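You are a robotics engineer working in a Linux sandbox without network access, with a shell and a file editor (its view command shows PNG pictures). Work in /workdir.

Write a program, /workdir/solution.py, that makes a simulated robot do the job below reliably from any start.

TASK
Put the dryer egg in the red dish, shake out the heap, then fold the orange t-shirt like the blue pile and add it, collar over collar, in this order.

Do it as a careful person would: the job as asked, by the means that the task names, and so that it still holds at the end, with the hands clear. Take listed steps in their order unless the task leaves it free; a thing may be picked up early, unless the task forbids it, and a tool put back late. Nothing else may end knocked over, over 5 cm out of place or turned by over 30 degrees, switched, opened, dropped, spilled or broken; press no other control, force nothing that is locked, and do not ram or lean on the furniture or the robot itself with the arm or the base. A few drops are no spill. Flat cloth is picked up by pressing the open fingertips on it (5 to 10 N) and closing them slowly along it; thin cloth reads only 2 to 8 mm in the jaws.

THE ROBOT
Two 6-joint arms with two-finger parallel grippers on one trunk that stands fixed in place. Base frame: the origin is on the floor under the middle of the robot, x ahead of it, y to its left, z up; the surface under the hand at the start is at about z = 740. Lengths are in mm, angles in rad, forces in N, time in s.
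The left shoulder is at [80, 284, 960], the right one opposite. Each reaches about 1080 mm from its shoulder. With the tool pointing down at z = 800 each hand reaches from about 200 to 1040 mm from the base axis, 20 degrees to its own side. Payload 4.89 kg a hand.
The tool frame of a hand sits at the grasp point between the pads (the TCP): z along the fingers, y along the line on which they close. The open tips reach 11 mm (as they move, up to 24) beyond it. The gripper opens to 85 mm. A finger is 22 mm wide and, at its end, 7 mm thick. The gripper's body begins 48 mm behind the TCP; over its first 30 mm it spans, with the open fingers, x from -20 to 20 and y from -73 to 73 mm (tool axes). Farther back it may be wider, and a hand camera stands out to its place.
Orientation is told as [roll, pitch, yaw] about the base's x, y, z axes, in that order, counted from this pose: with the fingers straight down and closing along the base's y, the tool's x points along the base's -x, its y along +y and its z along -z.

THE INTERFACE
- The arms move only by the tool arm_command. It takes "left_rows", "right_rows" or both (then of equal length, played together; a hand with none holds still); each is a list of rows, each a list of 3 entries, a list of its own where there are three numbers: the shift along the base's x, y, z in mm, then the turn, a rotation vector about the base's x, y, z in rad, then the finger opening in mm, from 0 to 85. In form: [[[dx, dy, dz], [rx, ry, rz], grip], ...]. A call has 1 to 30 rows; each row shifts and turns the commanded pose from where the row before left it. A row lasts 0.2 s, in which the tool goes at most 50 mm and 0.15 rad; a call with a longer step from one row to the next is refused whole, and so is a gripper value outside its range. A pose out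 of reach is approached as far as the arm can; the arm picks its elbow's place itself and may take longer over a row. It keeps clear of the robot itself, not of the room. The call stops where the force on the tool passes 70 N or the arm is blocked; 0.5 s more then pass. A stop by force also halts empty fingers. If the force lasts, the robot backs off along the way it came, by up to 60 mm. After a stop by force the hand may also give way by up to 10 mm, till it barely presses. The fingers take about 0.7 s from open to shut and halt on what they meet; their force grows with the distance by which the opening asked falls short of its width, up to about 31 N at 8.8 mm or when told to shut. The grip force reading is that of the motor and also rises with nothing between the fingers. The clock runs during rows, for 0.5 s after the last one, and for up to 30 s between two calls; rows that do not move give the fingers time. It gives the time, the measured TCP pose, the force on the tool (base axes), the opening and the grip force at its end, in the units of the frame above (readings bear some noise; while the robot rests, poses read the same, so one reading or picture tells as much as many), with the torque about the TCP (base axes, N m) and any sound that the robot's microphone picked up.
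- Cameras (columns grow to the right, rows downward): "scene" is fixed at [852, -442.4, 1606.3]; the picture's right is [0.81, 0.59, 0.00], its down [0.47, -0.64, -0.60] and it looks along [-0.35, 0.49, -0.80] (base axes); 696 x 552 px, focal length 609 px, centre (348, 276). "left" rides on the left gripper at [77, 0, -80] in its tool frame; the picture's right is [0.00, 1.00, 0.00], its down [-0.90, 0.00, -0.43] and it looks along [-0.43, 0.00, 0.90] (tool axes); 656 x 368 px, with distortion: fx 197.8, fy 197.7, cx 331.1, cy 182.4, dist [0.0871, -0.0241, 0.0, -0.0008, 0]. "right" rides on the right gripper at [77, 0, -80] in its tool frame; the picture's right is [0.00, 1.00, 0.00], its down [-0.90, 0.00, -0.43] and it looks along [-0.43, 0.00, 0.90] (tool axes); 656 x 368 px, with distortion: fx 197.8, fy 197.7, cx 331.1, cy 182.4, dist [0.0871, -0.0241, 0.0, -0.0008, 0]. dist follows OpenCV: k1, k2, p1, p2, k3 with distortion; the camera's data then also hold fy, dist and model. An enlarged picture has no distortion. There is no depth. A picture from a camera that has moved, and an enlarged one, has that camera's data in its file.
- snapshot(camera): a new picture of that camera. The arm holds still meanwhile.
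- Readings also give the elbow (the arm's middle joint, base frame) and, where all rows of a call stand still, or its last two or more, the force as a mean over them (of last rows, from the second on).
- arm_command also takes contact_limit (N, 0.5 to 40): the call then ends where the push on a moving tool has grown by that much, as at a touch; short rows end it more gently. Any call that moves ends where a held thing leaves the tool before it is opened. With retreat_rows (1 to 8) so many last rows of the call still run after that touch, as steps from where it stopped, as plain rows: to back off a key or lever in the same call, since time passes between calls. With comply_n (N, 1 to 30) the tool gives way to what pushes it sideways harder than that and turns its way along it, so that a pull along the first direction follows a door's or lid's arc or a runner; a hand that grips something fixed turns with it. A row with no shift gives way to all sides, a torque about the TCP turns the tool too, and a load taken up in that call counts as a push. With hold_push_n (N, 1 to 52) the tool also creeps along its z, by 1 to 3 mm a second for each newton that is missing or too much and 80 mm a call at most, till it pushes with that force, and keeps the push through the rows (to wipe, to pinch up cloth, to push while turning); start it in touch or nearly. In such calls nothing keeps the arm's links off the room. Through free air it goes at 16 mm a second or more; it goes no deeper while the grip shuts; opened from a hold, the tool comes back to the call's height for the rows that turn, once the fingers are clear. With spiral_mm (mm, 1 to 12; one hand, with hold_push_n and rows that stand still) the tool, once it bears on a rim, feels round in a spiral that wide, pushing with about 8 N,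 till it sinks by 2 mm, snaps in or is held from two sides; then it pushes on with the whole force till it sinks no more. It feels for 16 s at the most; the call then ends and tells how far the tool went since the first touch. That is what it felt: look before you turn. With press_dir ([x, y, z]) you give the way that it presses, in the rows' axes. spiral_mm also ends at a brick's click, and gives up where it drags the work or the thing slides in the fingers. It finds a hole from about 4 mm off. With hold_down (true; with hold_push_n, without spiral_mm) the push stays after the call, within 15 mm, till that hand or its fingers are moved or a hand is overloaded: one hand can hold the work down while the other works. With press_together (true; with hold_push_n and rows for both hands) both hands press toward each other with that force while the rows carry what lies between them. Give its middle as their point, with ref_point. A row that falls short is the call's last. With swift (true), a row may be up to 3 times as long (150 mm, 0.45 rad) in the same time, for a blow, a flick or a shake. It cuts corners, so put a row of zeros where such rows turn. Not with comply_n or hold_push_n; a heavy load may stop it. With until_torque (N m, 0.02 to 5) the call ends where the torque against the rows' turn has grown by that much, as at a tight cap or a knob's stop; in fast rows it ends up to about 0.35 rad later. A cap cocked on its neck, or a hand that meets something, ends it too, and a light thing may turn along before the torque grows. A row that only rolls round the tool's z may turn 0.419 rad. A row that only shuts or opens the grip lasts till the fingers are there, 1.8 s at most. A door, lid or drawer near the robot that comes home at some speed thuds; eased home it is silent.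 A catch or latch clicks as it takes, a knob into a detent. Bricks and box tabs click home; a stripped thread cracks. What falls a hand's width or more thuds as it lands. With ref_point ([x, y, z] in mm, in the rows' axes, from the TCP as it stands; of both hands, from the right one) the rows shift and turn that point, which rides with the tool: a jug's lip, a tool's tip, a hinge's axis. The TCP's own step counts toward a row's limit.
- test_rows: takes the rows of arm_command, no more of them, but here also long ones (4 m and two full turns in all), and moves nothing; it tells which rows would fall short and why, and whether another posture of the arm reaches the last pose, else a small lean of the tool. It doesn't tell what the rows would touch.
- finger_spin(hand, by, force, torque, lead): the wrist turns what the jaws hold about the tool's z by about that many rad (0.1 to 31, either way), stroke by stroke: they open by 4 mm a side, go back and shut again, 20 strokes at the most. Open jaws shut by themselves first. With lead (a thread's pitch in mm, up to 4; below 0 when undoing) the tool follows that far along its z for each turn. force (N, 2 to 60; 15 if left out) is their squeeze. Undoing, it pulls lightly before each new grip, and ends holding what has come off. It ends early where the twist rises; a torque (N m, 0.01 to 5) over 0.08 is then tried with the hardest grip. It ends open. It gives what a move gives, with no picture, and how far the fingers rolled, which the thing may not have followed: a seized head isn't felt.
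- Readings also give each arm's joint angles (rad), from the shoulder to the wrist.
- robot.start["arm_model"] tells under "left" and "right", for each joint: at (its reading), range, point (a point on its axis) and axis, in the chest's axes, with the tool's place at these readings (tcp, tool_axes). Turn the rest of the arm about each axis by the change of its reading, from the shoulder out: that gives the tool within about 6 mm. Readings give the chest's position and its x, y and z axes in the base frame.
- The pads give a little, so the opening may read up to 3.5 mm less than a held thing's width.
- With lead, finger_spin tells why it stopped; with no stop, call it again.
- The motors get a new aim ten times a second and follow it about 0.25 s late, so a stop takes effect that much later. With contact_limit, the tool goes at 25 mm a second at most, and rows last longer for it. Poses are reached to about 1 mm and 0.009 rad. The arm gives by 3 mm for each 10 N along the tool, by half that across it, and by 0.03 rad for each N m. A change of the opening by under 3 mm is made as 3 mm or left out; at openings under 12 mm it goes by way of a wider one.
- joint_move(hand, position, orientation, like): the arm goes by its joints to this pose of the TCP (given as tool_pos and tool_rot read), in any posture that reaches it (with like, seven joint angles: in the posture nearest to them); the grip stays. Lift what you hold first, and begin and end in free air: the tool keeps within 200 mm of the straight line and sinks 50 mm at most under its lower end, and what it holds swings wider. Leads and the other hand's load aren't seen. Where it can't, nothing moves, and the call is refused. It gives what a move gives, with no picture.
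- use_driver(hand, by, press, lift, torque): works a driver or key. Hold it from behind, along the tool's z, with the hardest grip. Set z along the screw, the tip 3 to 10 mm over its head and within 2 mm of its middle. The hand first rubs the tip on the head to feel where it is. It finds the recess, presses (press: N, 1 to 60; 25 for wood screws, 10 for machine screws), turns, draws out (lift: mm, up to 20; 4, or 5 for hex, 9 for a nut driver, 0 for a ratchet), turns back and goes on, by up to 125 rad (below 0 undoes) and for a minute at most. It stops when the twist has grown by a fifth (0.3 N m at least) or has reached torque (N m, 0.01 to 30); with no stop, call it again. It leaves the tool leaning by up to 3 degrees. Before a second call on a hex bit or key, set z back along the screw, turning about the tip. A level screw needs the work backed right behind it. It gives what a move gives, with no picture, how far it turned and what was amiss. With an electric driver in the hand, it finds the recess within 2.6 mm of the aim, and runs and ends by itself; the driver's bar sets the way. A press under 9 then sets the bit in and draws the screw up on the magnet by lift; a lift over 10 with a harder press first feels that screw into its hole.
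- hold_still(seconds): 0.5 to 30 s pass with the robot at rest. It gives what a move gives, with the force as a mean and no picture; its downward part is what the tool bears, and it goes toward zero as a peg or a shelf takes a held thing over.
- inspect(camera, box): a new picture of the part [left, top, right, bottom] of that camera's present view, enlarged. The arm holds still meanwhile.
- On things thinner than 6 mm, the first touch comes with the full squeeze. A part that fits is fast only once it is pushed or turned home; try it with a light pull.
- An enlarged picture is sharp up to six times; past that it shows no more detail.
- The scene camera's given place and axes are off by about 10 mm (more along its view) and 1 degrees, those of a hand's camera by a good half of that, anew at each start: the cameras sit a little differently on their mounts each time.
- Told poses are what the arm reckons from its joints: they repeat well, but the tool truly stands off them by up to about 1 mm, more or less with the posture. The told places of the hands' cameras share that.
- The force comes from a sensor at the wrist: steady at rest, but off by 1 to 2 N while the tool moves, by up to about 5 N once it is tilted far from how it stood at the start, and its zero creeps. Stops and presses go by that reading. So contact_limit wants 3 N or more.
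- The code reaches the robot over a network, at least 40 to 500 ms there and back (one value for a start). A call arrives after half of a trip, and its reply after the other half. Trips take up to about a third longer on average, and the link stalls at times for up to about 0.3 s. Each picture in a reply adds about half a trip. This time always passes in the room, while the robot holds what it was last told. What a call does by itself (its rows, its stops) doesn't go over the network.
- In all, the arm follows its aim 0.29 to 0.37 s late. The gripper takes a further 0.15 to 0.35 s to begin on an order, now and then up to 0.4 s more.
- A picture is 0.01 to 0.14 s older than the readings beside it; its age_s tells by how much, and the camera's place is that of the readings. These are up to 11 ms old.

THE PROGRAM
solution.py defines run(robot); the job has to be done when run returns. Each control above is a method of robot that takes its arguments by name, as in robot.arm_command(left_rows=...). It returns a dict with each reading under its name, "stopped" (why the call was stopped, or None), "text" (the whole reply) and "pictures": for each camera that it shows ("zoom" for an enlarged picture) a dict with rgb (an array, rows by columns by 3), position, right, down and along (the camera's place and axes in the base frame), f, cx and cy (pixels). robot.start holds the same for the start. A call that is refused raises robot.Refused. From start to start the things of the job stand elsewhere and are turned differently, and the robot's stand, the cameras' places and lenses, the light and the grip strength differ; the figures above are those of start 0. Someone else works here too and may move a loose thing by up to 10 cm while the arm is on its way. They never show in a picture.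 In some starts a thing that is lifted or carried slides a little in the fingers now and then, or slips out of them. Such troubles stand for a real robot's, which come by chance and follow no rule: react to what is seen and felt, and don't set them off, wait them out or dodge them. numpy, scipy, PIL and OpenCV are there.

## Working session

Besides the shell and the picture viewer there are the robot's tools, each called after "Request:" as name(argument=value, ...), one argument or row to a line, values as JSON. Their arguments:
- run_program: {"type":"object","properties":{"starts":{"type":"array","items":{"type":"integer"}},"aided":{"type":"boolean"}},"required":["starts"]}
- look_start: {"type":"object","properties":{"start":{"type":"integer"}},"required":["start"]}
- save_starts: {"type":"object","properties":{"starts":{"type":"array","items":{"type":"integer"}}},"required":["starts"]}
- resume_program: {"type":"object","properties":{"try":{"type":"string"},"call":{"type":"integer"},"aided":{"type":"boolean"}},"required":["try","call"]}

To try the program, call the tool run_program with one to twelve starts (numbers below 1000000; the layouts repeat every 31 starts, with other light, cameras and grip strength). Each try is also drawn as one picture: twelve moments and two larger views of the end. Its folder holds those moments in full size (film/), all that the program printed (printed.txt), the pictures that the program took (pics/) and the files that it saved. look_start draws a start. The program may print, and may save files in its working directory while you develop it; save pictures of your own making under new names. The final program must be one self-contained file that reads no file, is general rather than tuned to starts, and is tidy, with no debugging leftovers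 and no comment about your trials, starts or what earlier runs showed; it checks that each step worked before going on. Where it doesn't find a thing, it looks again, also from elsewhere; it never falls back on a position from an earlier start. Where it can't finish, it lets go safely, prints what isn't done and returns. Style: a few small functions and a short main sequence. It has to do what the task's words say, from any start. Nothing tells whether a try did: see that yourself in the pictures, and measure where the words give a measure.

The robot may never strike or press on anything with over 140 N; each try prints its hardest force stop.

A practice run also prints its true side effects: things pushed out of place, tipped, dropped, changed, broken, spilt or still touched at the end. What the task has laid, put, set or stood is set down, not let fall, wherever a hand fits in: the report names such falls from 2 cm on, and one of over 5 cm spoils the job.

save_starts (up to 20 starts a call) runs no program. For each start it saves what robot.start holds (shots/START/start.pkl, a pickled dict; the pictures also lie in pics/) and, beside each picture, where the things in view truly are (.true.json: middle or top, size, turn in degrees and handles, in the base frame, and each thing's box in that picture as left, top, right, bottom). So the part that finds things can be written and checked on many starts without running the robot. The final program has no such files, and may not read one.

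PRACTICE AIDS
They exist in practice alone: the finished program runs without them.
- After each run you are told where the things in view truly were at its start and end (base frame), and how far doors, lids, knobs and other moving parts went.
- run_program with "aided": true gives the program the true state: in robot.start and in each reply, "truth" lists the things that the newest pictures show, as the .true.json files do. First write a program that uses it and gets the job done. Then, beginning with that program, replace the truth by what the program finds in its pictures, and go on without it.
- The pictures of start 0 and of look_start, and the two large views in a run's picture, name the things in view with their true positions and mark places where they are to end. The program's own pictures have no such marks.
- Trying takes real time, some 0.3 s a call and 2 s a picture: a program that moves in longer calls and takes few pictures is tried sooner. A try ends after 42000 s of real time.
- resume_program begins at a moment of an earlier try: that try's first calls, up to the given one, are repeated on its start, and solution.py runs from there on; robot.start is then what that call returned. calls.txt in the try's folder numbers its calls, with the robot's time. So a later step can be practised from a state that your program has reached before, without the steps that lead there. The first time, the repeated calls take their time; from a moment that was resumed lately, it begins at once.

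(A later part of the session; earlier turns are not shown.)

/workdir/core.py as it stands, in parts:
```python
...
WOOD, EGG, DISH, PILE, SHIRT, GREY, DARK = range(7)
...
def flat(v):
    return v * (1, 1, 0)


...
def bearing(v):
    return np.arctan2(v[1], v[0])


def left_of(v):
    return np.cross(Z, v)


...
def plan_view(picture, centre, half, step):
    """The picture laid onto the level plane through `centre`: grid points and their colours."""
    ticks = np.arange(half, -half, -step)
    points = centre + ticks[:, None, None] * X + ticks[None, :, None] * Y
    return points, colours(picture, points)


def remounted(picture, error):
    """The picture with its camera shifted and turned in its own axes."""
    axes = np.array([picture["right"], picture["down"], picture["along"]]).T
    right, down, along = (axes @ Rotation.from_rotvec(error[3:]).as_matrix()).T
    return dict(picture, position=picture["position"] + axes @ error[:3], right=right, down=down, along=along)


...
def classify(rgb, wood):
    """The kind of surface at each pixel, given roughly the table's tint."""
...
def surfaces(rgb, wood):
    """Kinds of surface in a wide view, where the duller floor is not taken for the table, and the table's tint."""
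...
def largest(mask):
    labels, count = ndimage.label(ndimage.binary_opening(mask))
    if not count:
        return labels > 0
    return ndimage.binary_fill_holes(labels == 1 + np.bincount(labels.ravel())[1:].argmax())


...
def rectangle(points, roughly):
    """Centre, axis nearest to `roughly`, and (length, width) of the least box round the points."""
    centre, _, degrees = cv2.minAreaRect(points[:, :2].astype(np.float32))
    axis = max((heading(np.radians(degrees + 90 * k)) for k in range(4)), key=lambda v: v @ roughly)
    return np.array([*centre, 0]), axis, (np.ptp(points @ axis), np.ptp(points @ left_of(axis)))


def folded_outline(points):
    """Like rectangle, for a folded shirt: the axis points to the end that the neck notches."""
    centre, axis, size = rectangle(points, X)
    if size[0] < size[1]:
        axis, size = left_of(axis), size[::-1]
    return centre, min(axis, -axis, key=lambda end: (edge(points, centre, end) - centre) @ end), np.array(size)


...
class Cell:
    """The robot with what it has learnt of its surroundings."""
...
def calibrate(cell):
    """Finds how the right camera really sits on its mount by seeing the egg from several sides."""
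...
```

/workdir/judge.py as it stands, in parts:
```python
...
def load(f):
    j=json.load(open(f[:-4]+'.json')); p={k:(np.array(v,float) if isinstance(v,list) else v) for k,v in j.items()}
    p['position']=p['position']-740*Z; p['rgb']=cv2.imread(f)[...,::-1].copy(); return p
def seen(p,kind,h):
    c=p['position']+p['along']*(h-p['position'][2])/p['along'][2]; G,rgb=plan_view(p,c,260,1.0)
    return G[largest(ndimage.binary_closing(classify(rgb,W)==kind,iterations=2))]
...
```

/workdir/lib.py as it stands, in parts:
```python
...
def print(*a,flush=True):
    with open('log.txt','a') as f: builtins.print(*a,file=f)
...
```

Request:
run_program(
  starts=[477,478,479,480,481,482,483,484,485,486,487,488],
)

```text
start 477: the program ran to its end; ended at 270 s after 141 calls; force stops 0; side effects: none; picture: runs/053_start477/film.png
truly, at the start (base frame, mm): dryer egg middle [414.0, -89.0, 761.0], turned 178.0 degrees; egg dish top [431.0, -332.0, 745.0], turned -74.0 degrees; orange t-shirt middle [550.0, 349.0, 770.0], its own corners (two of the hem, then the upper outer ends) [[516.0, 344.0, 748.0], [540.0, 332.0, 741.0], [591.0, 254.0, 741.0], [541.0, 452.0, 742.0]], the middle of its top edge [596.0, 358.0, 742.0], 21% lying open; folded blue t-shirt middle [668.0, -313.0, 771.0], turned -91.0 degrees; folded blue t-shirt middle [666.0, -312.0, 750.0], turned -94.0 degrees; red dish middle [431.0, -332.0, 755.0], turned -74.0 degrees
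truly, at the end (base frame, mm): dryer egg middle [428.0, -326.0, 766.0], turned 142.0 degrees; egg dish top [431.0, -332.0, 745.0], turned -74.0 degrees; orange t-shirt middle [652.0, -313.0, 796.0], its own corners (two of the hem, then the upper outer ends) [[745.0, -283.0, 791.0], [743.0, -333.0, 791.0], [654.0, -264.0, 796.0], [659.0, -332.0, 799.0]], the middle of its top edge [758.0, -321.0, 787.0], 24% lying open; red dish middle [431.0, -332.0, 755.0], turned -74.0 degrees

start 478: the program ran to its end; ended at 314 s after 138 calls; force stops 0; side effects: none; picture: runs/053_start478/film.png
truly, at the start (base frame, mm): dryer egg middle [477.0, -44.0, 761.0], turned -162.0 degrees; egg dish top [489.0, -225.0, 745.0], turned -100.0 degrees; orange t-shirt middle [635.0, 402.0, 771.0], its own corners (two of the hem, then the upper outer ends) [[605.0, 387.0, 748.0], [632.0, 384.0, 741.0], [705.0, 325.0, 741.0], [594.0, 498.0, 742.0]], the middle of its top edge [676.0, 425.0, 742.0], 22% lying open; red dish middle [489.0, -225.0, 755.0], turned -100.0 degrees; folded blue t-shirt middle [712.0, -222.0, 771.0], turned -83.0 degrees; folded blue t-shirt middle [712.0, -214.0, 750.0], turned -85.0 degrees
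truly, at the end (base frame, mm): dryer egg middle [495.0, -221.0, 766.0], turned -147.0 degrees; egg dish top [489.0, -225.0, 745.0], turned -100.0 degrees; orange t-shirt middle [694.0, -222.0, 795.0], its own corners (two of the hem, then the upper outer ends) [[796.0, -174.0, 797.0], [799.0, -225.0, 794.0], [694.0, -134.0, 791.0], [717.0, -276.0, 796.0]], the middle of its top edge [794.0, -218.0, 796.0], 24% lying open

start 479: the program ran to its end; ended at 255 s after 139 calls; force stops 0; side effects: none; picture: runs/053_start479/film.png
truly, at the start (base frame, mm): dryer egg middle [413.0, -97.0, 761.0], turned -168.0 degrees; egg dish top [382.0, -339.0, 745.0], turned -79.0 degrees; orange t-shirt middle [525.0, 356.0, 771.0], its own corners (two of the hem, then the upper outer ends) [[500.0, 333.0, 748.0], [527.0, 337.0, 741.0], [612.0, 298.0, 741.0], [463.0, 438.0, 742.0]], the middle of its top edge [560.0, 388.0, 742.0], 21% lying open; folded blue t-shirt middle [609.0, -322.0, 771.0], turned -100.0 degrees; folded blue t-shirt middle [607.0, -323.0, 750.0], turned -102.0 degrees; red dish middle [382.0, -339.0, 755.0], turned -79.0 degrees
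truly, at the end (base frame, mm): dryer egg middle [378.0, -335.0, 766.0], turned -135.0 degrees; egg dish top [382.0, -339.0, 745.0], turned -79.0 degrees; orange t-shirt middle [594.0, -315.0, 796.0], its own corners (two of the hem, then the upper outer ends) [[696.0, -296.0, 791.0], [677.0, -326.0, 794.0], [601.0, -274.0, 790.0], [600.0, -341.0, 794.0]], the middle of its top edge [697.0, -339.0, 787.0], 25% lying open; red dish middle [382.0, -339.0, 755.0], turned -79.0 degrees

start 480: the program ran to its end; ended at 274 s after 142 calls; force stops 0; side effects: none; picture: runs/053_start480/film.png
truly, at the start (base frame, mm): dryer egg middle [484.0, -159.0, 761.0], turned -177.0 degrees; egg dish top [453.0, -368.0, 745.0], turned -91.0 degrees; orange t-shirt middle [650.0, 326.0, 770.0], its own corners (two of the hem, then the upper outer ends) [[616.0, 323.0, 748.0], [639.0, 310.0, 741.0], [685.0, 228.0, 741.0], [648.0, 430.0, 742.0]], the middle of its top edge [696.0, 332.0, 742.0], 21% lying open; folded blue t-shirt middle [673.0, -361.0, 771.0], turned -73.0 degrees; folded blue t-shirt middle [671.0, -353.0, 750.0], turned -76.0 degrees; red dish middle [453.0, -368.0, 755.0], turned -91.0 degrees
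truly, at the end (base frame, mm): dryer egg middle [447.0, -364.0, 766.0], turned -149.0 degrees; egg dish top [453.0, -368.0, 745.0], turned -91.0 degrees; orange t-shirt middle [654.0, -363.0, 796.0], its own corners (two of the hem, then the upper outer ends) [[740.0, -301.0, 791.0], [735.0, -348.0, 788.0], [639.0, -328.0, 794.0], [671.0, -382.0, 795.0]], the middle of its top edge [752.0, -325.0, 787.0], 24% lying open; red dish middle [453.0, -368.0, 755.0], turned -91.0 degrees

start 481: the program ran to its end; ended at 275 s after 147 calls; force stops 0; side effects: none; picture: runs/053_start481/film.png
truly, at the start (base frame, mm): dryer egg middle [556.0, -88.0, 761.0], turned 172.0 degrees; egg dish top [619.0, -312.0, 745.0], turned -87.0 degrees; orange t-shirt middle [802.0, 325.0, 770.0], its own corners (two of the hem, then the upper outer ends) [[769.0, 318.0, 748.0], [793.0, 308.0, 741.0], [848.0, 232.0, 741.0], [788.0, 428.0, 742.0]], the middle of its top edge [847.0, 336.0, 742.0], 21% lying open; red dish middle [619.0, -312.0, 755.0], turned -87.0 degrees; folded blue t-shirt middle [825.0, -322.0, 771.0], turned -87.0 degrees; folded blue t-shirt middle [825.0, -317.0, 750.0], turned -90.0 degrees
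truly, at the end (base frame, mm): dryer egg middle [620.0, -311.0, 766.0], turned 131.0 degrees; egg dish top [619.0, -312.0, 745.0], turned -87.0 degrees; orange t-shirt middle [812.0, -327.0, 796.0], its own corners (two of the hem, then the upper outer ends) [[904.0, -303.0, 797.0], [899.0, -324.0, 795.0], [827.0, -272.0, 791.0], [825.0, -346.0, 796.0]], the middle of its top edge [919.0, -324.0, 793.0], 24% lying open

start 482: the program ran to its end; ended at 278 s after 144 calls; force stops 0; side effects: none; picture: runs/053_start482/film.png
truly, at the start (base frame, mm): dryer egg middle [576.0, -86.0, 761.0], turned 155.0 degrees; egg dish top [595.0, -330.0, 745.0], turned -85.0 degrees; orange t-shirt middle [705.0, 393.0, 771.0], its own corners (two of the hem, then the upper outer ends) [[675.0, 378.0, 748.0], [701.0, 375.0, 741.0], [774.0, 316.0, 741.0], [665.0, 489.0, 742.0]], the middle of its top edge [746.0, 416.0, 742.0], 21% lying open; red dish middle [595.0, -330.0, 755.0], turned -85.0 degrees; folded blue t-shirt middle [820.0, -335.0, 771.0], turned -99.0 degrees
truly, at the end (base frame, mm): dryer egg middle [596.0, -327.0, 766.0], turned 131.0 degrees; egg dish top [595.0, -330.0, 745.0], turned -85.0 degrees; orange t-shirt middle [811.0, -333.0, 795.0], its own corners (two of the hem, then the upper outer ends) [[906.0, -334.0, 794.0], [900.0, -363.0, 790.0], [839.0, -275.0, 790.0], [817.0, -366.0, 794.0]], the middle of its top edge [909.0, -357.0, 791.0], 24% lying open

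start 483: the program ran to its end; ended at 280 s after 146 calls; force stops 0; side effects: none; picture: runs/053_start483/film.png
truly, at the start (base frame, mm): dryer egg middle [308.0, -200.0, 761.0], turned -176.0 degrees; egg dish top [362.0, -381.0, 745.0], turned -86.0 degrees; orange t-shirt middle [475.0, 325.0, 771.0], its own corners (two of the hem, then the upper outer ends) [[451.0, 301.0, 748.0], [477.0, 306.0, 741.0], [564.0, 270.0, 741.0], [410.0, 405.0, 742.0]], the middle of its top edge [509.0, 358.0, 742.0], 22% lying open; folded blue t-shirt middle [577.0, -372.0, 771.0], turned -101.0 degrees; folded blue t-shirt middle [575.0, -373.0, 750.0], turned -104.0 degrees; red dish middle [362.0, -381.0, 755.0], turned -86.0 degrees
truly, at the end (base frame, mm): dryer egg middle [365.0, -377.0, 766.0], turned -139.0 degrees; egg dish top [362.0, -381.0, 745.0], turned -86.0 degrees; orange t-shirt middle [560.0, -377.0, 795.0], its own corners (two of the hem, then the upper outer ends) [[666.0, -359.0, 791.0], [652.0, -399.0, 800.0], [574.0, -324.0, 790.0], [568.0, -416.0, 794.0]], the middle of its top edge [654.0, -390.0, 797.0], 24% lying open; red dish middle [362.0, -381.0, 755.0], turned -86.0 degrees; folded blue t-shirt middle [577.0, -372.0, 771.0], turned -101.0 degrees

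start 484: the program ran to its end; ended at 323 s after 180 calls; force stops 0; side effects: none; picture: runs/053_start484/film.png
truly, at the start (base frame, mm): dryer egg middle [479.0, -169.0, 761.0], turned 167.0 degrees; egg dish top [443.0, -345.0, 745.0], turned -97.0 degrees; orange t-shirt middle [636.0, 341.0, 771.0], its own corners (two of the hem, then the upper outer ends) [[606.0, 327.0, 748.0], [632.0, 323.0, 741.0], [703.0, 261.0, 741.0], [599.0, 438.0, 742.0]], the middle of its top edge [678.0, 363.0, 742.0], 22% lying open; folded blue t-shirt middle [662.0, -342.0, 771.0], turned -104.0 degrees; folded blue t-shirt middle [660.0, -340.0, 750.0], turned -107.0 degrees; red dish middle [443.0, -345.0, 755.0], turned -97.0 degrees
truly, at the end (base frame, mm): dryer egg middle [440.0, -340.0, 766.0], turned -153.0 degrees; egg dish top [443.0, -345.0, 745.0], turned -97.0 degrees; orange t-shirt middle [653.0, -334.0, 796.0], its own corners (two of the hem, then the upper outer ends) [[747.0, -324.0, 791.0], [731.0, -361.0, 795.0], [693.0, -278.0, 795.0], [713.0, -299.0, 795.0]], the middle of its top edge [749.0, -364.0, 784.0], 24% lying open; red dish middle [443.0, -345.0, 755.0], turned -97.0 degrees
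spread: the collar is pleated or tucked under

start 485: the program ran to its end; ended at 275 s after 144 calls; force stops 0; side effects: none; picture: runs/053_start485/film.png
truly, at the start (base frame, mm): dryer egg middle [461.0, -55.0, 761.0], turned 166.0 degrees; egg dish top [490.0, -281.0, 745.0], turned -84.0 degrees; orange t-shirt middle [696.0, 413.0, 771.0], its own corners (two of the hem, then the upper outer ends) [[664.0, 401.0, 748.0], [690.0, 395.0, 741.0], [756.0, 328.0, 741.0], [667.0, 513.0, 742.0]], the middle of its top edge [740.0, 431.0, 742.0], 21% lying open; red dish middle [490.0, -281.0, 755.0], turned -84.0 degrees; folded blue t-shirt middle [704.0, -270.0, 771.0], turned -87.0 degrees; folded blue t-shirt middle [703.0, -266.0, 750.0], turned -90.0 degrees
truly, at the end (base frame, mm): dryer egg middle [489.0, -278.0, 766.0], turned 130.0 degrees; egg dish top [490.0, -281.0, 745.0], turned -84.0 degrees; orange t-shirt middle [686.0, -271.0, 795.0], its own corners (two of the hem, then the upper outer ends) [[788.0, -224.0, 792.0], [782.0, -283.0, 791.0], [676.0, -213.0, 797.0], [695.0, -316.0, 794.0]], the middle of its top edge [783.0, -267.0, 791.0], 25% lying open

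start 486: the program ran to its end; ended at 282 s after 143 calls; force stops 0; side effects: none; picture: runs/053_start486/film.png
truly, at the start (base frame, mm): dryer egg middle [444.0, -198.0, 761.0], turned 180.0 degrees; egg dish top [432.0, -337.0, 745.0], turned -101.0 degrees; orange t-shirt middle [659.0, 303.0, 771.0], its own corners (two of the hem, then the upper outer ends) [[629.0, 288.0, 748.0], [656.0, 285.0, 741.0], [729.0, 226.0, 741.0], [619.0, 399.0, 742.0]], the middle of its top edge [700.0, 326.0, 742.0], 21% lying open; folded blue t-shirt middle [666.0, -356.0, 771.0], turned -97.0 degrees; folded blue t-shirt middle [664.0, -359.0, 750.0], turned -100.0 degrees; red dish middle [432.0, -337.0, 755.0], turned -101.0 degrees
truly, at the end (base frame, mm): dryer egg middle [436.0, -335.0, 766.0], turned -156.0 degrees; egg dish top [432.0, -337.0, 745.0], turned -101.0 degrees; orange t-shirt middle [652.0, -350.0, 795.0], its own corners (two of the hem, then the upper outer ends) [[755.0, -334.0, 792.0], [739.0, -370.0, 790.0], [672.0, -290.0, 792.0], [664.0, -374.0, 794.0]], the middle of its top edge [753.0, -354.0, 790.0], 25% lying open; red dish middle [432.0, -337.0, 755.0], turned -101.0 degrees

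start 487: the program ran to its end; ended at 286 s after 141 calls; force stops 0; side effects: none; picture: runs/053_start487/film.png
truly, at the start (base frame, mm): dryer egg middle [394.0, -102.0, 761.0], turned 161.0 degrees; egg dish top [388.0, -282.0, 745.0], turned -79.0 degrees; orange t-shirt middle [523.0, 337.0, 770.0], its own corners (two of the hem, then the upper outer ends) [[490.0, 335.0, 748.0], [512.0, 321.0, 741.0], [555.0, 238.0, 741.0], [526.0, 441.0, 742.0]], the middle of its top edge [570.0, 341.0, 742.0], 22% lying open; folded blue t-shirt middle [617.0, -315.0, 771.0], turned -74.0 degrees; folded blue t-shirt middle [616.0, -306.0, 750.0], turned -77.0 degrees; red dish middle [388.0, -282.0, 755.0], turned -79.0 degrees
truly, at the end (base frame, mm): dryer egg middle [391.0, -281.0, 766.0], turned 141.0 degrees; egg dish top [388.0, -282.0, 745.0], turned -79.0 degrees; orange t-shirt middle [597.0, -317.0, 796.0], its own corners (two of the hem, then the upper outer ends) [[685.0, -252.0, 791.0], [686.0, -300.0, 791.0], [581.0, -280.0, 790.0], [628.0, -340.0, 795.0]], the middle of its top edge [700.0, -295.0, 795.0], 25% lying open; red dish middle [388.0, -282.0, 755.0], turned -79.0 degrees

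start 488: the program ran to its end; ended at 296 s after 140 calls; force stops 0; side effects: none; picture: runs/053_start488/film.png
truly, at the start (base frame, mm): dryer egg middle [419.0, -21.0, 761.0], turned 165.0 degrees; egg dish top [426.0, -204.0, 745.0], turned -96.0 degrees; orange t-shirt middle [655.0, 466.0, 771.0], its own corners (two of the hem, then the upper outer ends) [[623.0, 456.0, 748.0], [648.0, 448.0, 741.0], [710.0, 378.0, 741.0], [632.0, 567.0, 742.0]], the middle of its top edge [699.0, 481.0, 742.0], 21% lying open; folded blue t-shirt middle [669.0, -216.0, 771.0], turned -101.0 degrees; folded blue t-shirt middle [667.0, -216.0, 750.0], turned -104.0 degrees; red dish middle [426.0, -204.0, 755.0], turned -96.0 degrees
truly, at the end (base frame, mm): dryer egg middle [422.0, -199.0, 766.0], turned 121.0 degrees; egg dish top [426.0, -204.0, 745.0], turned -96.0 degrees; orange t-shirt middle [656.0, -209.0, 796.0], its own corners (two of the hem, then the upper outer ends) [[766.0, -195.0, 791.0], [745.0, -237.0, 792.0], [656.0, -171.0, 789.0], [661.0, -232.0, 795.0]], the middle of its top edge [757.0, -235.0, 789.0], 25% lying open
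```

```bash
cd /workdir && python judge.py '053_*' 300 6 b
```

```text
053_start477 pile 224x181 -2x+2 +5d fill 0.89 F-5 N+2 L-0 R+2 stick [14, 3, 4, 2] 
053_start478 pile 220x179 -8x+4 +2d fill 0.90 F-10 N-2 L-1 R-2 stick [7, 2, 6, 4] 
053_start479 pile 215x176 -5x-2 +3d fill 0.91 F-8 N+1 L+4 R-7 stick [10, 1, 1, 5] 
053_start480 pile 220x179 -7x-4 +4d fill 0.89 F-11 N+2 L-1 R-4 stick [11, 1, 1, 7] 
053_start481 pile 219x177 -0x+10 +6d fill 0.87 F+4 N-4 L-4 R+6 stick [14, 0, 1, 4] 
053_start482 pile 221x180 -3x-4 -1d fill 0.90 F-3 N-10 L-3 R-1 stick [13, 1, 2, 1] 
053_start483 pile 224x182 -3x-4 +4d fill 0.92 F-9 N+1 L-8 R+6 stick [11, 2, 0, 3] 
053_start484 pile 225x183 -2x-2 +2d fill 0.87 F-5 N-2 L+0 R-4 stick [18, 4, 1, 2] spread: the collar is pleated or tucked under
053_start485 pile 226x184 -8x+6 +4d fill 0.92 F-11 N+3 L+6 R+1 stick [6, 2, 2, 3] 
053_start486 pile 223x181 -12x+8 +7d fill 0.91 F-9 N+0 L+7 R-2 stick [5, 3, 2, 5] 
053_start487 pile 210x169 -4x+3 +4d fill 0.91 F-8 N+2 L+4 R+1 stick [13, 2, 1, 1] 
053_start488 pile 215x176 -10x+3 +2d fill 0.91 F-10 N-4 L+7 R-6 stick [6, 5, 2, 1] 
```

View /workdir/tmp/v.png

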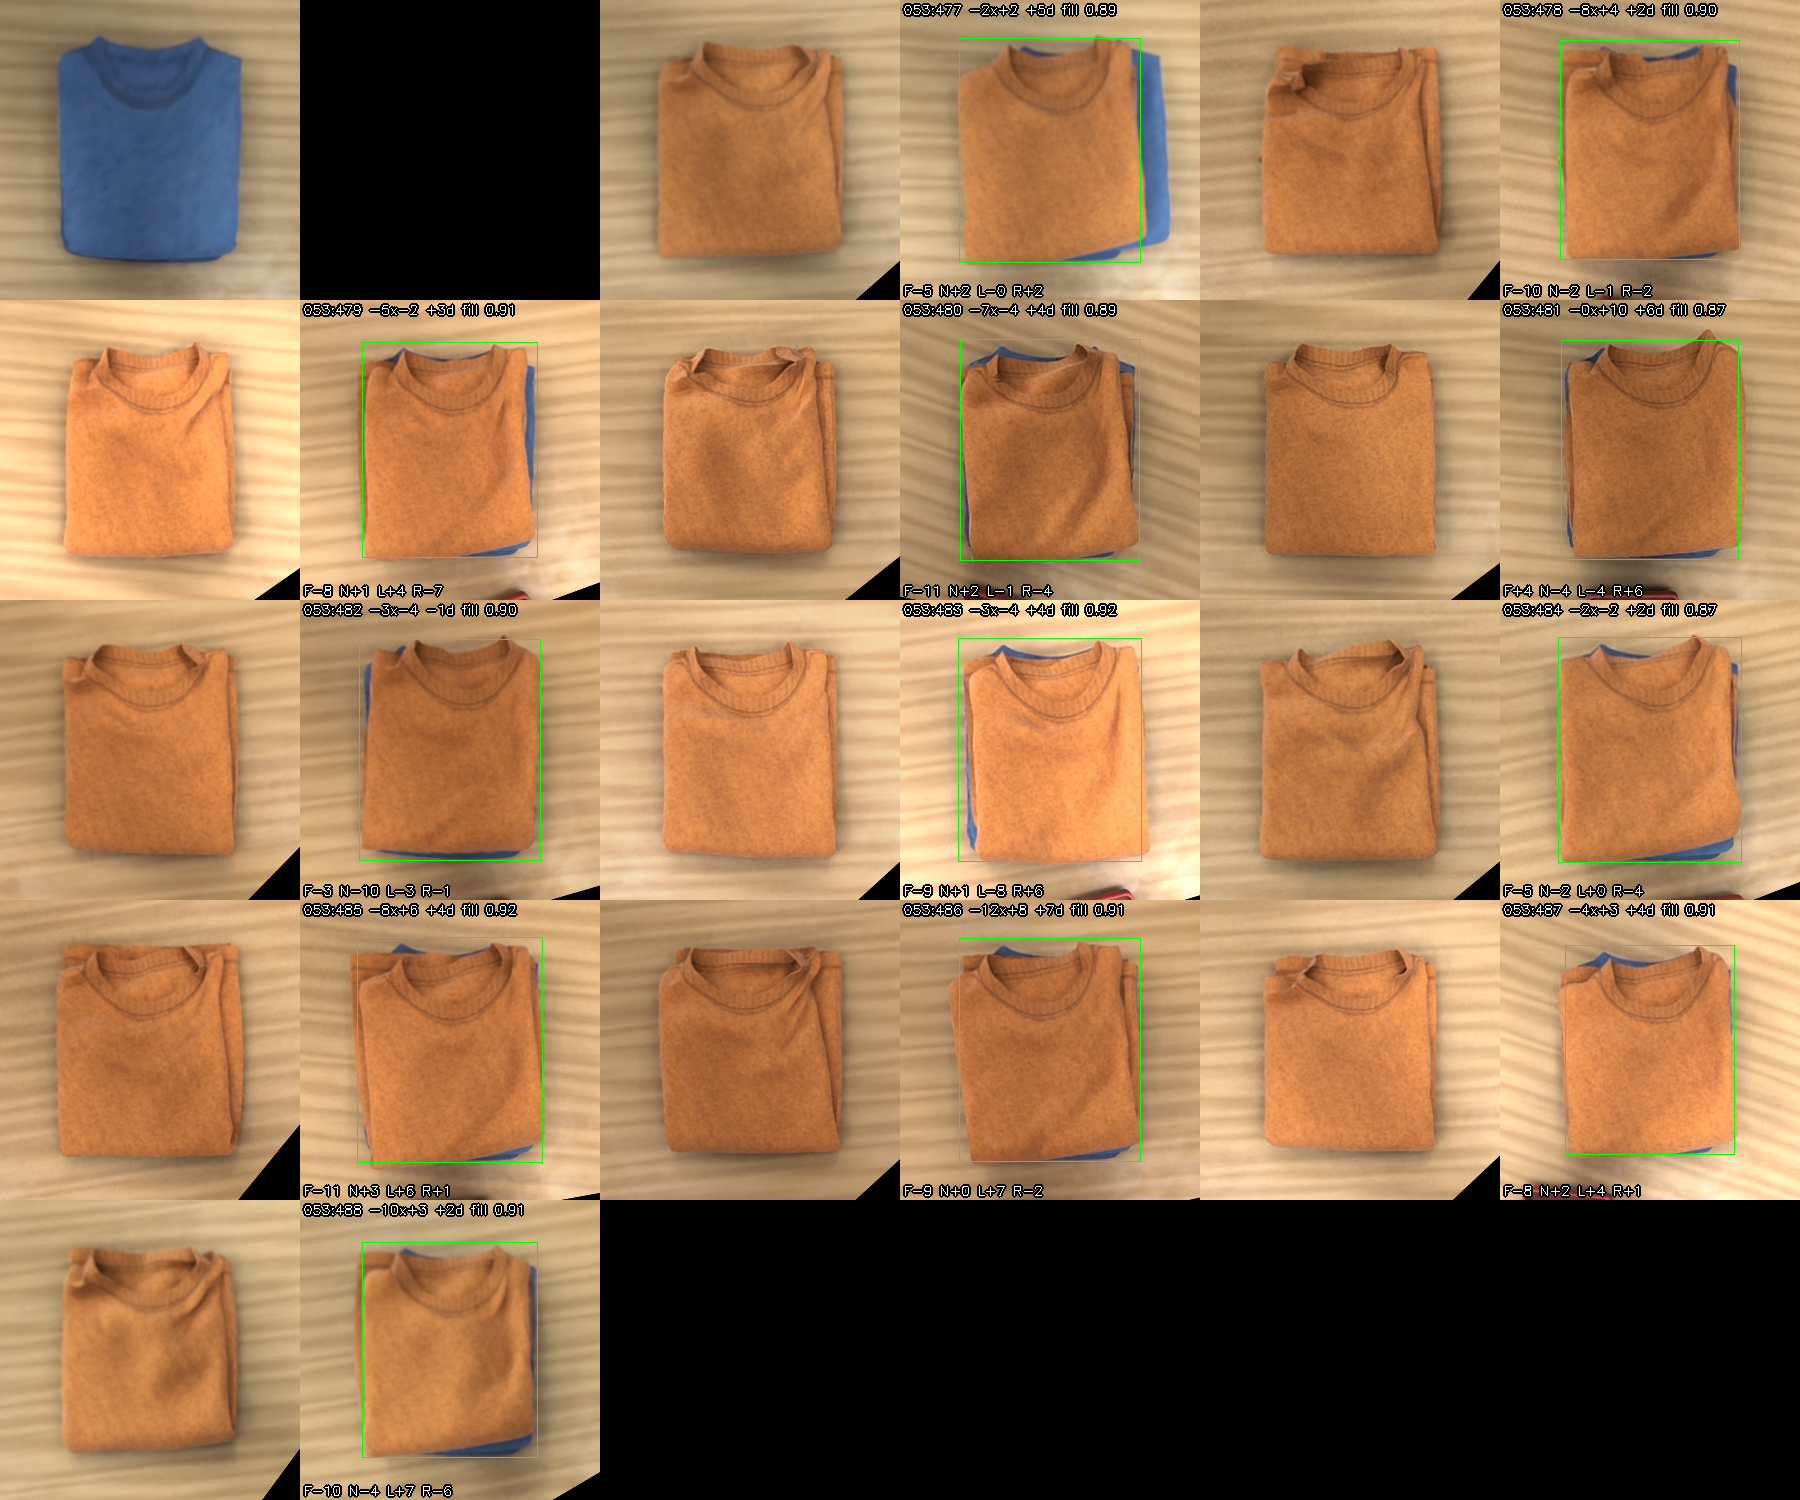

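View /workdir/runs/053_start477/film.png

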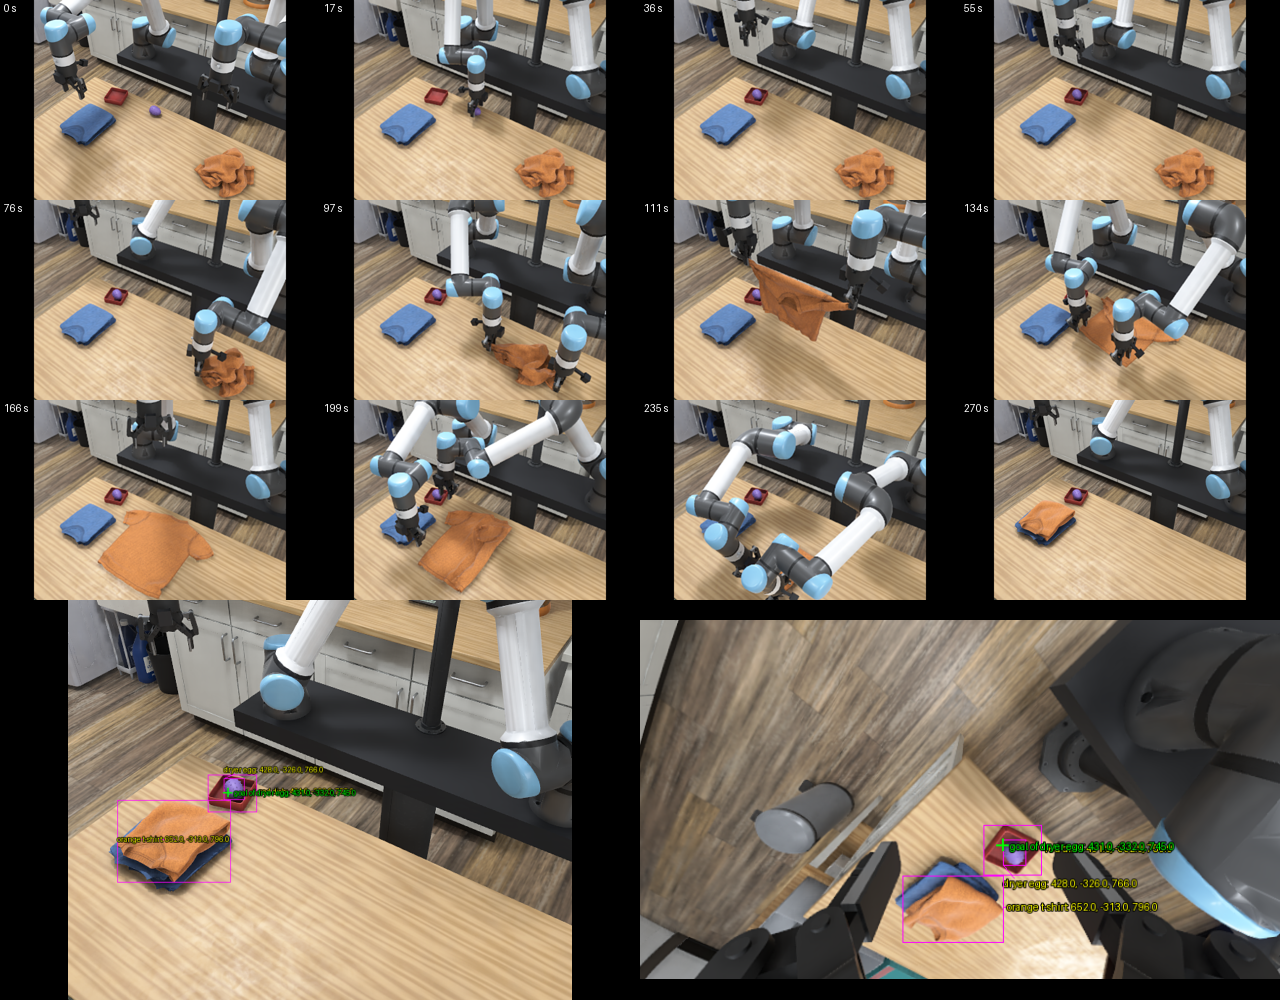

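```bash
cd /workdir && ls runs/053_start477 runs/053_start477/film; tail -22 runs/053_start477/calls.txt | cut -c1-260
```

```text
runs/053_start477:
calls.txt
film
film.png
pics
printed.txt
solution.py

runs/053_start477/film:
00_0s.png
01_17s.png
02_36s.png
03_55s.png
04_76s.png
05_97s.png
06_111s.png
07_134s.png
08_166s.png
09_199s.png
10_235s.png
11_270s.png
120 227.5 s arm_command
121 230.2 s arm_command
122 230.4 s snapshot
123 233.1 s arm_command
124 234.8 s arm_command
125 236.4 s arm_command
126 237.7 s arm_command
127 241.8 s arm_command
128 241.9 s inspect
129 244.8 s arm_command
130 245.0 s inspect
131 248.0 s arm_command
132 248.2 s inspect
133 251.4 s arm_command
134 253.2 s arm_command
135 257.1 s arm_command
136 261.9 s arm_command
137 263.6 s arm_command
138 264.8 s arm_command
139 267.0 s arm_command
140 267.1 s inspect
141 270.4 s arm_command
```

```bash
cd /workdir && python - <<'E'
import cv2,glob,numpy as np
r='runs/053_start477/'
F=sorted(glob.glob(r+'pics/*_zoom.png'))[-3:]
a=[cv2.resize(cv2.imread(f),(600,384)) for f in F]
b=[cv2.imread(r+'film/'+n) for n in('08_166s.png','11_270s.png')]
print([x.shape for x in b])
b=[cv2.resize(x[230:430,30:330],(900,600),interpolation=cv2.INTER_CUBIC) for x in b]
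cv2.imwrite('tmp/v.png',np.vstack([np.hstack(a),np.hstack(b)]))
E
```

```text
[(400, 640, 3), (400, 640, 3)]
```

View /workdir/tmp/v.png

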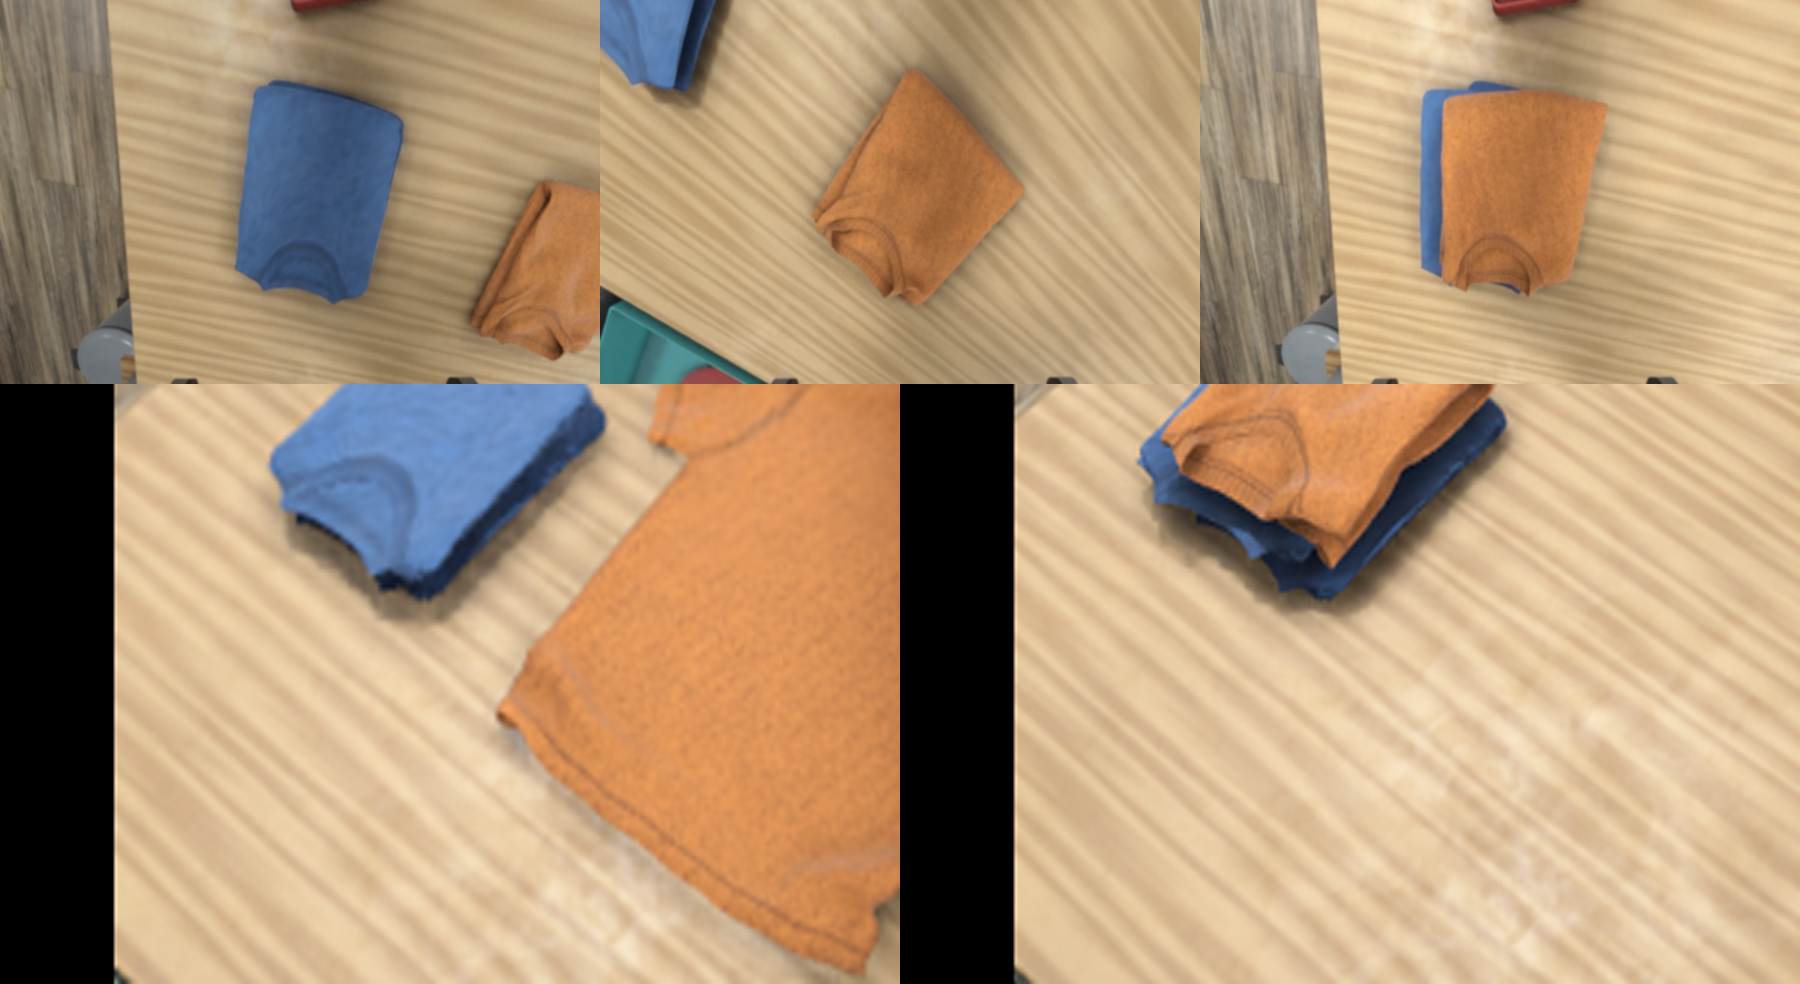

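```bash
cd /workdir && cat > tmp/drag.py <<'E'
import sys,glob,re; sys.path.insert(0,'/workdir')
from judge import *
for r in sorted([r for p in sys.argv[1].split(',') for r in glob.glob('runs/'+p)]):
  try:
    F=sorted(glob.glob(r+'/pics/*_zoom.png')); P=[load(f) for f in F[-5:]]
    k=max(i for i,p in enumerate(P) if len(seen(p,PILE,34))>30000); B=seen(P[k],PILE,34); c,axis,size=folded_outline(B); left=left_of(axis)
    G,rgb=plan_view(P[-1],c+34*Z,200,1.0); m=ndimage.binary_opening(classify(rgb,W)==PILE,iterations=1); d=flat(G[m])-c
    Q=seen(P[k+1],SHIRT,18); cb,ab,sb=rectangle(Q,axis)
    out=[(np.percentile(x,99.5)-s/2 if len(x) else -99) for x,s in((d@axis,size[0]),(-d@axis,size[0]),(d@left,size[1]),(-d@left,size[1]))]
    print(r[5:],'blue F%+.0f N%+.0f L%+.0f R%+.0f'%tuple(out),'n',m.sum(),'| bundle at along %.0f left %.0f turn %.0f'%((cb-c)@axis,(cb-c)@left,np.degrees(bearing(ab)-bearing(axis))),'size %.0fx%.0f'%sb)
  except Exception as e: print(r,'-')
E
python tmp/drag.py '030_*,038_*,042_*,048_*,053_*'
```

```text
runs/030_start373 -
runs/030_start374 -
runs/030_start377 -
runs/030_start378 -
runs/030_start379 -
runs/030_start381 -
runs/030_start385 -
runs/030_start389 -
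runs/030_start390 -
runs/030_start391 -
runs/030_start397 -
runs/030_start400 -
runs/038_start403 -
runs/038_start406 -
runs/038_start407 -
runs/038_start411 -
runs/038_start413 -
runs/038_start414 -
runs/038_start415 -
runs/038_start417 -
runs/038_start419 -
runs/038_start423 -
runs/038_start424 -
runs/038_start426 -
042_start435 blue F-208 N-1 L-3 R-26 n 1723 | bundle at along -141 left 658 turn 9 size 226x184
042_start440 blue F-1 N+0 L-40 R-0 n 855 | bundle at along -158 left 365 turn 3 size 213x178
042_start442 blue F-212 N-0 L-129 R-20 n 93 | bundle at along -210 left 328 turn 19 size 222x177
042_start443 blue F-211 N-0 L-71 R-22 n 478 | bundle at along -52 left 416 turn 3 size 221x180
042_start449 blue F-0 N-207 L-26 R-36 n 439 | bundle at along 137 left 365 turn -21 size 206x190
042_start451 blue F-0 N-0 L-39 R-1 n 399 | bundle at along -146 left 338 turn 11 size 214x176
042_start456 blue F-1 N-1 L-2 R-12 n 1441 | bundle at along 182 left 337 turn -22 size 212x176
042_start459 blue F-117 N-91 L-176 R-2 n 47 | bundle at along -60 left 459 turn -5 size 220x175
042_start460 blue F-99 N-99 L-99 R-99 n 0 | bundle at along -69 left 397 turn 12 size 225x187
042_start461 blue F-23 N-0 L-54 R-3 n 1123 | bundle at along -62 left 344 turn -2 size 220x187
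042_start463 blue F-2 N-0 L-38 R-1 n 947 | bundle at along -130 left 376 turn 14 size 220x171
042_start464 blue F-212 N-0 L-110 R-11 n 316 | bundle at along 36 left 433 turn -14 size 229x188
runs/048_start465 -
048_start466 blue F-0 N-1 L-4 R-30 n 1242 | bundle at along -155 left 650 turn 16 size 212x174
048_start467 blue F-218 N-1 L-137 R-26 n 47 | bundle at along 107 left 404 turn -10 size 229x187
048_start468 blue F-1 N-1 L-1 R-26 n 118 | bundle at along 50 left 688 turn 1 size 206x173
runs/048_start469 -
048_start470 blue F+0 N-0 L+0 R-9 n 635 | bundle at along -47 left 336 turn 6 size 214x168
048_start471 blue F-1 N-0 L-37 R-2 n 138 | bundle at along -157 left 365 turn 2 size 207x178
runs/048_start472 -
048_start473 blue F-205 N+0 L-58 R-8 n 905 | bundle at along -224 left 318 turn 18 size 214x178
048_start474 blue F-3 N-11 L-1 R-144 n 1426 | bundle at along -52 left 452 turn -4 size 214x182
048_start475 blue F-1 N-0 L-39 R-7 n 534 | bundle at along 16 left 355 turn -8 size 220x180
048_start476 blue F-1 N-14 L-3 R-109 n 180 | bundle at along 129 left 323 turn -7 size 210x178
053_start477 blue F-9 N-1 L-129 R+32 n 4991 | bundle at along 31 left 359 turn -5 size 216x185
053_start478 blue F-0 N-174 L-120 R-1 n 200 | bundle at along 7 left 369 turn -16 size 209x184
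053_start479 blue F-19 N-0 L-125 R-1 n 771 | bundle at along 5 left 366 turn 12 size 215x170
053_start480 blue F+0 N-31 L-1 R-2 n 258 | bundle at along 138 left 343 turn -22 size 207x174
053_start481 blue F-8 N+0 L-29 R-21 n 179 | bundle at along -85 left 365 turn -5 size 213x171
053_start482 blue F-24 N+0 L-1 R-24 n 407 | bundle at along -155 left 370 turn -0 size 211x176
053_start483 blue F-1 N-18 L-4 R-121 n 213 | bundle at along -30 left 374 turn 6 size 215x175
053_start484 blue F-4 N-0 L-45 R-3 n 754 | bundle at along -45 left 373 turn 9 size 221x180
053_start485 blue F-1 N-0 L-37 R-11 n 231 | bundle at along 13 left 369 turn -14 size 214x189
053_start486 blue F-0 N-0 L-36 R-20 n 272 | bundle at along 2 left 392 turn -1 size 207x184
053_start487 blue F-1 N-198 L-25 R-103 n 118 | bundle at along 170 left 340 turn -22 size 202x174
053_start488 blue F-198 N-0 L-84 R-7 n 689 | bundle at along -98 left 357 turn 2 size 206x176
```

```bash
cd /workdir && ls runs/053_start477/pics | grep png | tr '\n' ' '; echo; cat tmp/driver_flat.py | head -60; cat tmp/driver_full.py | head -40; df -h /workdir | tail -1
```

```text
000_left.png 000_right.png 000_scene.png 002_left.png 003_right.png 005_left.png 007_right.png 009_zoom.png 012_zoom.png 024_zoom.png 026_zoom.png 029_zoom.png 031_zoom.png 034_zoom.png 036_zoom.png 039_zoom.png 041_zoom.png 044_zoom.png 046_zoom.png 049_zoom.png 051_zoom.png 065_zoom.png 084_zoom.png 086_zoom.png 097_zoom.png 108_zoom.png 110_zoom.png 123_zoom.png 125_zoom.png 127_zoom.png 140_zoom.png 142_zoom.png 150_right.png 157_zoom.png 159_zoom.png 162_zoom.png 171_zoom.png 
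import sys,os,pickle,traceback; sys.path.insert(0,'/workdir')
import dev
from dev import log
from core import *
import core
def run(robot):
    S=int(os.getcwd().split('start')[-1]); spy=dev.Spy(robot); c=Cell(spy); f=f'/workdir/tmp/cell_{S}.pkl'
    if os.path.exists(f):
        aim=c.aim; dev.restore(c,f); c.aim=aim
    else:
        survey(c); calibrate(c); choose_work_area(c); c.places[SHIRT]=c.spot(230); dev.keep(c,'flat'); os.system(f'cp cell_flat.pkl {f}')
    for f in (smooth_shoulders,fold_left_side,fold_right_side):
        if not c.persist(f,tries=1): log('FAILED',f.__name__); return
import sys,os,pickle,traceback; sys.path.insert(0,'/workdir')
import dev
from dev import log
from core import *
import core
_hd=core.hem_drift
def hem_drift(cell,expected,axis):
    d=_hd(cell,expected,axis); log('DRIFT along %.0f left %.0f'%(d@axis,d@left_of(axis))); return d
core.hem_drift=hem_drift
def run(robot):
    S=int(os.getcwd().split('start')[-1]); spy=dev.Spy(robot); c=Cell(spy)
    for _,steps in core.JOB:
        for f in steps:
            if not c.persist(getattr(core,f.__name__),tries=2):
                log('FAILED',f.__name__); spy.snapshot(camera='scene'); c.photograph(c.spot(230,4),700); return
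            if f is spread: dev.keep(c,'flat')
            if f is fold_right_side: dev.keep(c,'strip')
            if f is fold_in_half: dev.relief(c,flat(c.places[SHIRT])+15*Z,'bundle'); dev.keep(c,'bundle')
            if f is add_to_pile:
                ce,ax=c.pile; pickle.dump((ce,ax,c.fold_size),open('pile.pkl','wb')); dev.relief(c,ce+55*Z,'end')
    c.park()
/dev/vda        252G  4.6G   77G   6% /
```

```bash
cd /workdir && cat dev.py; cat > tmp/replay477.py <<'E'
import sys,glob,pickle; sys.path.insert(0,'/workdir')
from judge import *
import core
r=sys.argv[1]; F=sorted(glob.glob(r+'/pics/*_zoom.png'))
class R:
    start=pickle.load(open(glob.glob('shots/*/start.pkl')[0],'rb')); Refused=KeyError
c=Cell(R()); Q=[]
c.photograph=lambda *a,**k: remounted(load(Q.pop(0)),c.mount)
# wood
for f in sorted(glob.glob(r+'/pics/00[1-9]_left.png')+glob.glob(r+'/pics/00[1-9]_right.png'))[-1:]:
    p=load(f); G,rgb=plan_view(p,750*X,1100,5); c.wood=surfaces(rgb,c.wood)[1]
Q[:]=F[4:10]; c.places[EGG]=np.array([float(sys.argv[2]),float(sys.argv[3]),0]); calibrate(c); print(c.mount,c.wood)
def pts(f,kind,h):
    p=remounted(load(f),c.mount); ce=p['position']+p['along']*(h-p['position'][2])/p['along'][2]; G,rgb=plan_view(p,ce,280,1.0)
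    return G[largest(ndimage.binary_closing(classify(rgb,c.wood)==kind,iterations=2))]
size=folded_outline(pts(F[11],PILE,34))[2]; ce,ax,_=folded_outline(pts(F[-3],PILE,34)); B=pts(F[-2],SHIRT,18)
print(size,ce,ax,B.mean(0))
pickle.dump(dict(mount=c.mount,wood=c.wood,size=size,centre=ce,axis=ax,cloth=B),open('tmp/draw_%s.pkl'%r[-3:],'wb'))
E
python tmp/replay477.py runs/053_start477 428 -326
```

```text
"""Logging wrapper for practice runs."""
import sys,os,time,builtins,pickle,inspect as _i
import numpy as np, cv2, core
np.set_printoptions(precision=1,suppress=True,linewidth=200)
def log(*a):
    with open('log.txt','a') as f: builtins.print(*a,file=f)
SKIP=('go','run','<module>','move','reach','persist','<lambda>','g','plan_view')
def stack(): return [x.function for x in _i.stack(0)[1:12] if x.function not in SKIP and os.path.basename(x.filename) in('core.py','solution.py')]
class Spy:
    def __init__(s,robot):
        s.r=robot; s.start=robot.start; s.Refused=robot.Refused; s.t0=time.time(); s.T={}; s.n=0; s.note(robot.start); s.cell=None
    def note(s,r):
        seen=set()
        for t in r.get('truth',[]):
            if t['name'] not in seen: s.T[t['name']]=t; seen.add(t['name'])
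    def __getattr__(s,k):
        f=getattr(s.r,k)
        def g(**kw):
            r=f(**kw); s.note(r); s.n+=1
            who='<'.join(stack())
            if k=='arm_command':
                notes=[l for l in r['text'].split('\n') if not l.startswith(('left_','right_','clock','chest')) and 'joints allow' not in l and l!=r['stopped']]
                log(f"{s.n} [{r.get('clock')}|{time.time()-s.t0:.0f}] {who}",*[f"{h[0].upper()}{np.round(r[h+'_tool_pos']).astype(int)} r{np.round(r[h+'_tool_rot'],2).tolist()} w{r[h+'_gripper_width']} F{np.array(r[h+'_force'])}" for h in('left','right') if h+'_rows' in kw],r['stopped'] or '',*notes)
            elif 'truth' in r and 'orange t-shirt' in s.T and k=='inspect' and 'calibrate' not in who and 'egg' not in who:
                t=s.T['orange t-shirt']; log(s.n,'   shirt',{k:(np.array(v).astype(int).tolist() if isinstance(v,list) else v) for k,v in t.items() if k not in('name','box')})
            return r
        return g
_pv=core.plan_view; count=[0]
def plan_view(picture,centre,half,step):
    pts,rgb=_pv(picture,centre,half,step); count[0]+=1
    fr=[x for x in _i.stack(0)[1:6]]; who=[x for x in stack() if x!='find']; kind=next((x.frame.f_locals['kind'] for x in fr if x.function=='find'),0)
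    name=f'top_{count[0]:02d}_{who[0] if who else "end"}_{kind}'
    pickle.dump((pts[0,0],step,rgb),open(name+'.pkl','wb')); return pts,rgb
core.plan_view=plan_view
def relief(c,target,tag):
    """three views for an offline height map"""
    side=core.left_of(core.unit(core.flat(target-core.SHOULDER['right'])))
    P=[c.photograph(target+a*side,380) for a in(-75,75,0)]
    pickle.dump((target,P),open(f'relief_{tag}.pkl','wb'))
def keep(c,tag):
    d={k:v for k,v in c.__dict__.items() if k not in('robot','state','lookouts')}
    pickle.dump(d,open(f'cell_{tag}.pkl','wb')); log('KEPT',tag,'after call',c.robot.n)
def restore(c,f):
    d=pickle.load(open(f,'rb')); c.__dict__.update(d)
[-4.69523773e+00  1.38678374e-01  6.88768228e+00  5.51706071e-03
 -2.24047285e-02  9.76311230e-03] [0.1255951  0.23222828]
[218.92804127 179.06935099] [ 663.92767334 -314.2333374     0.        ] [1. 0. 0.] [697.64827401  48.30321148  18.        ]
```

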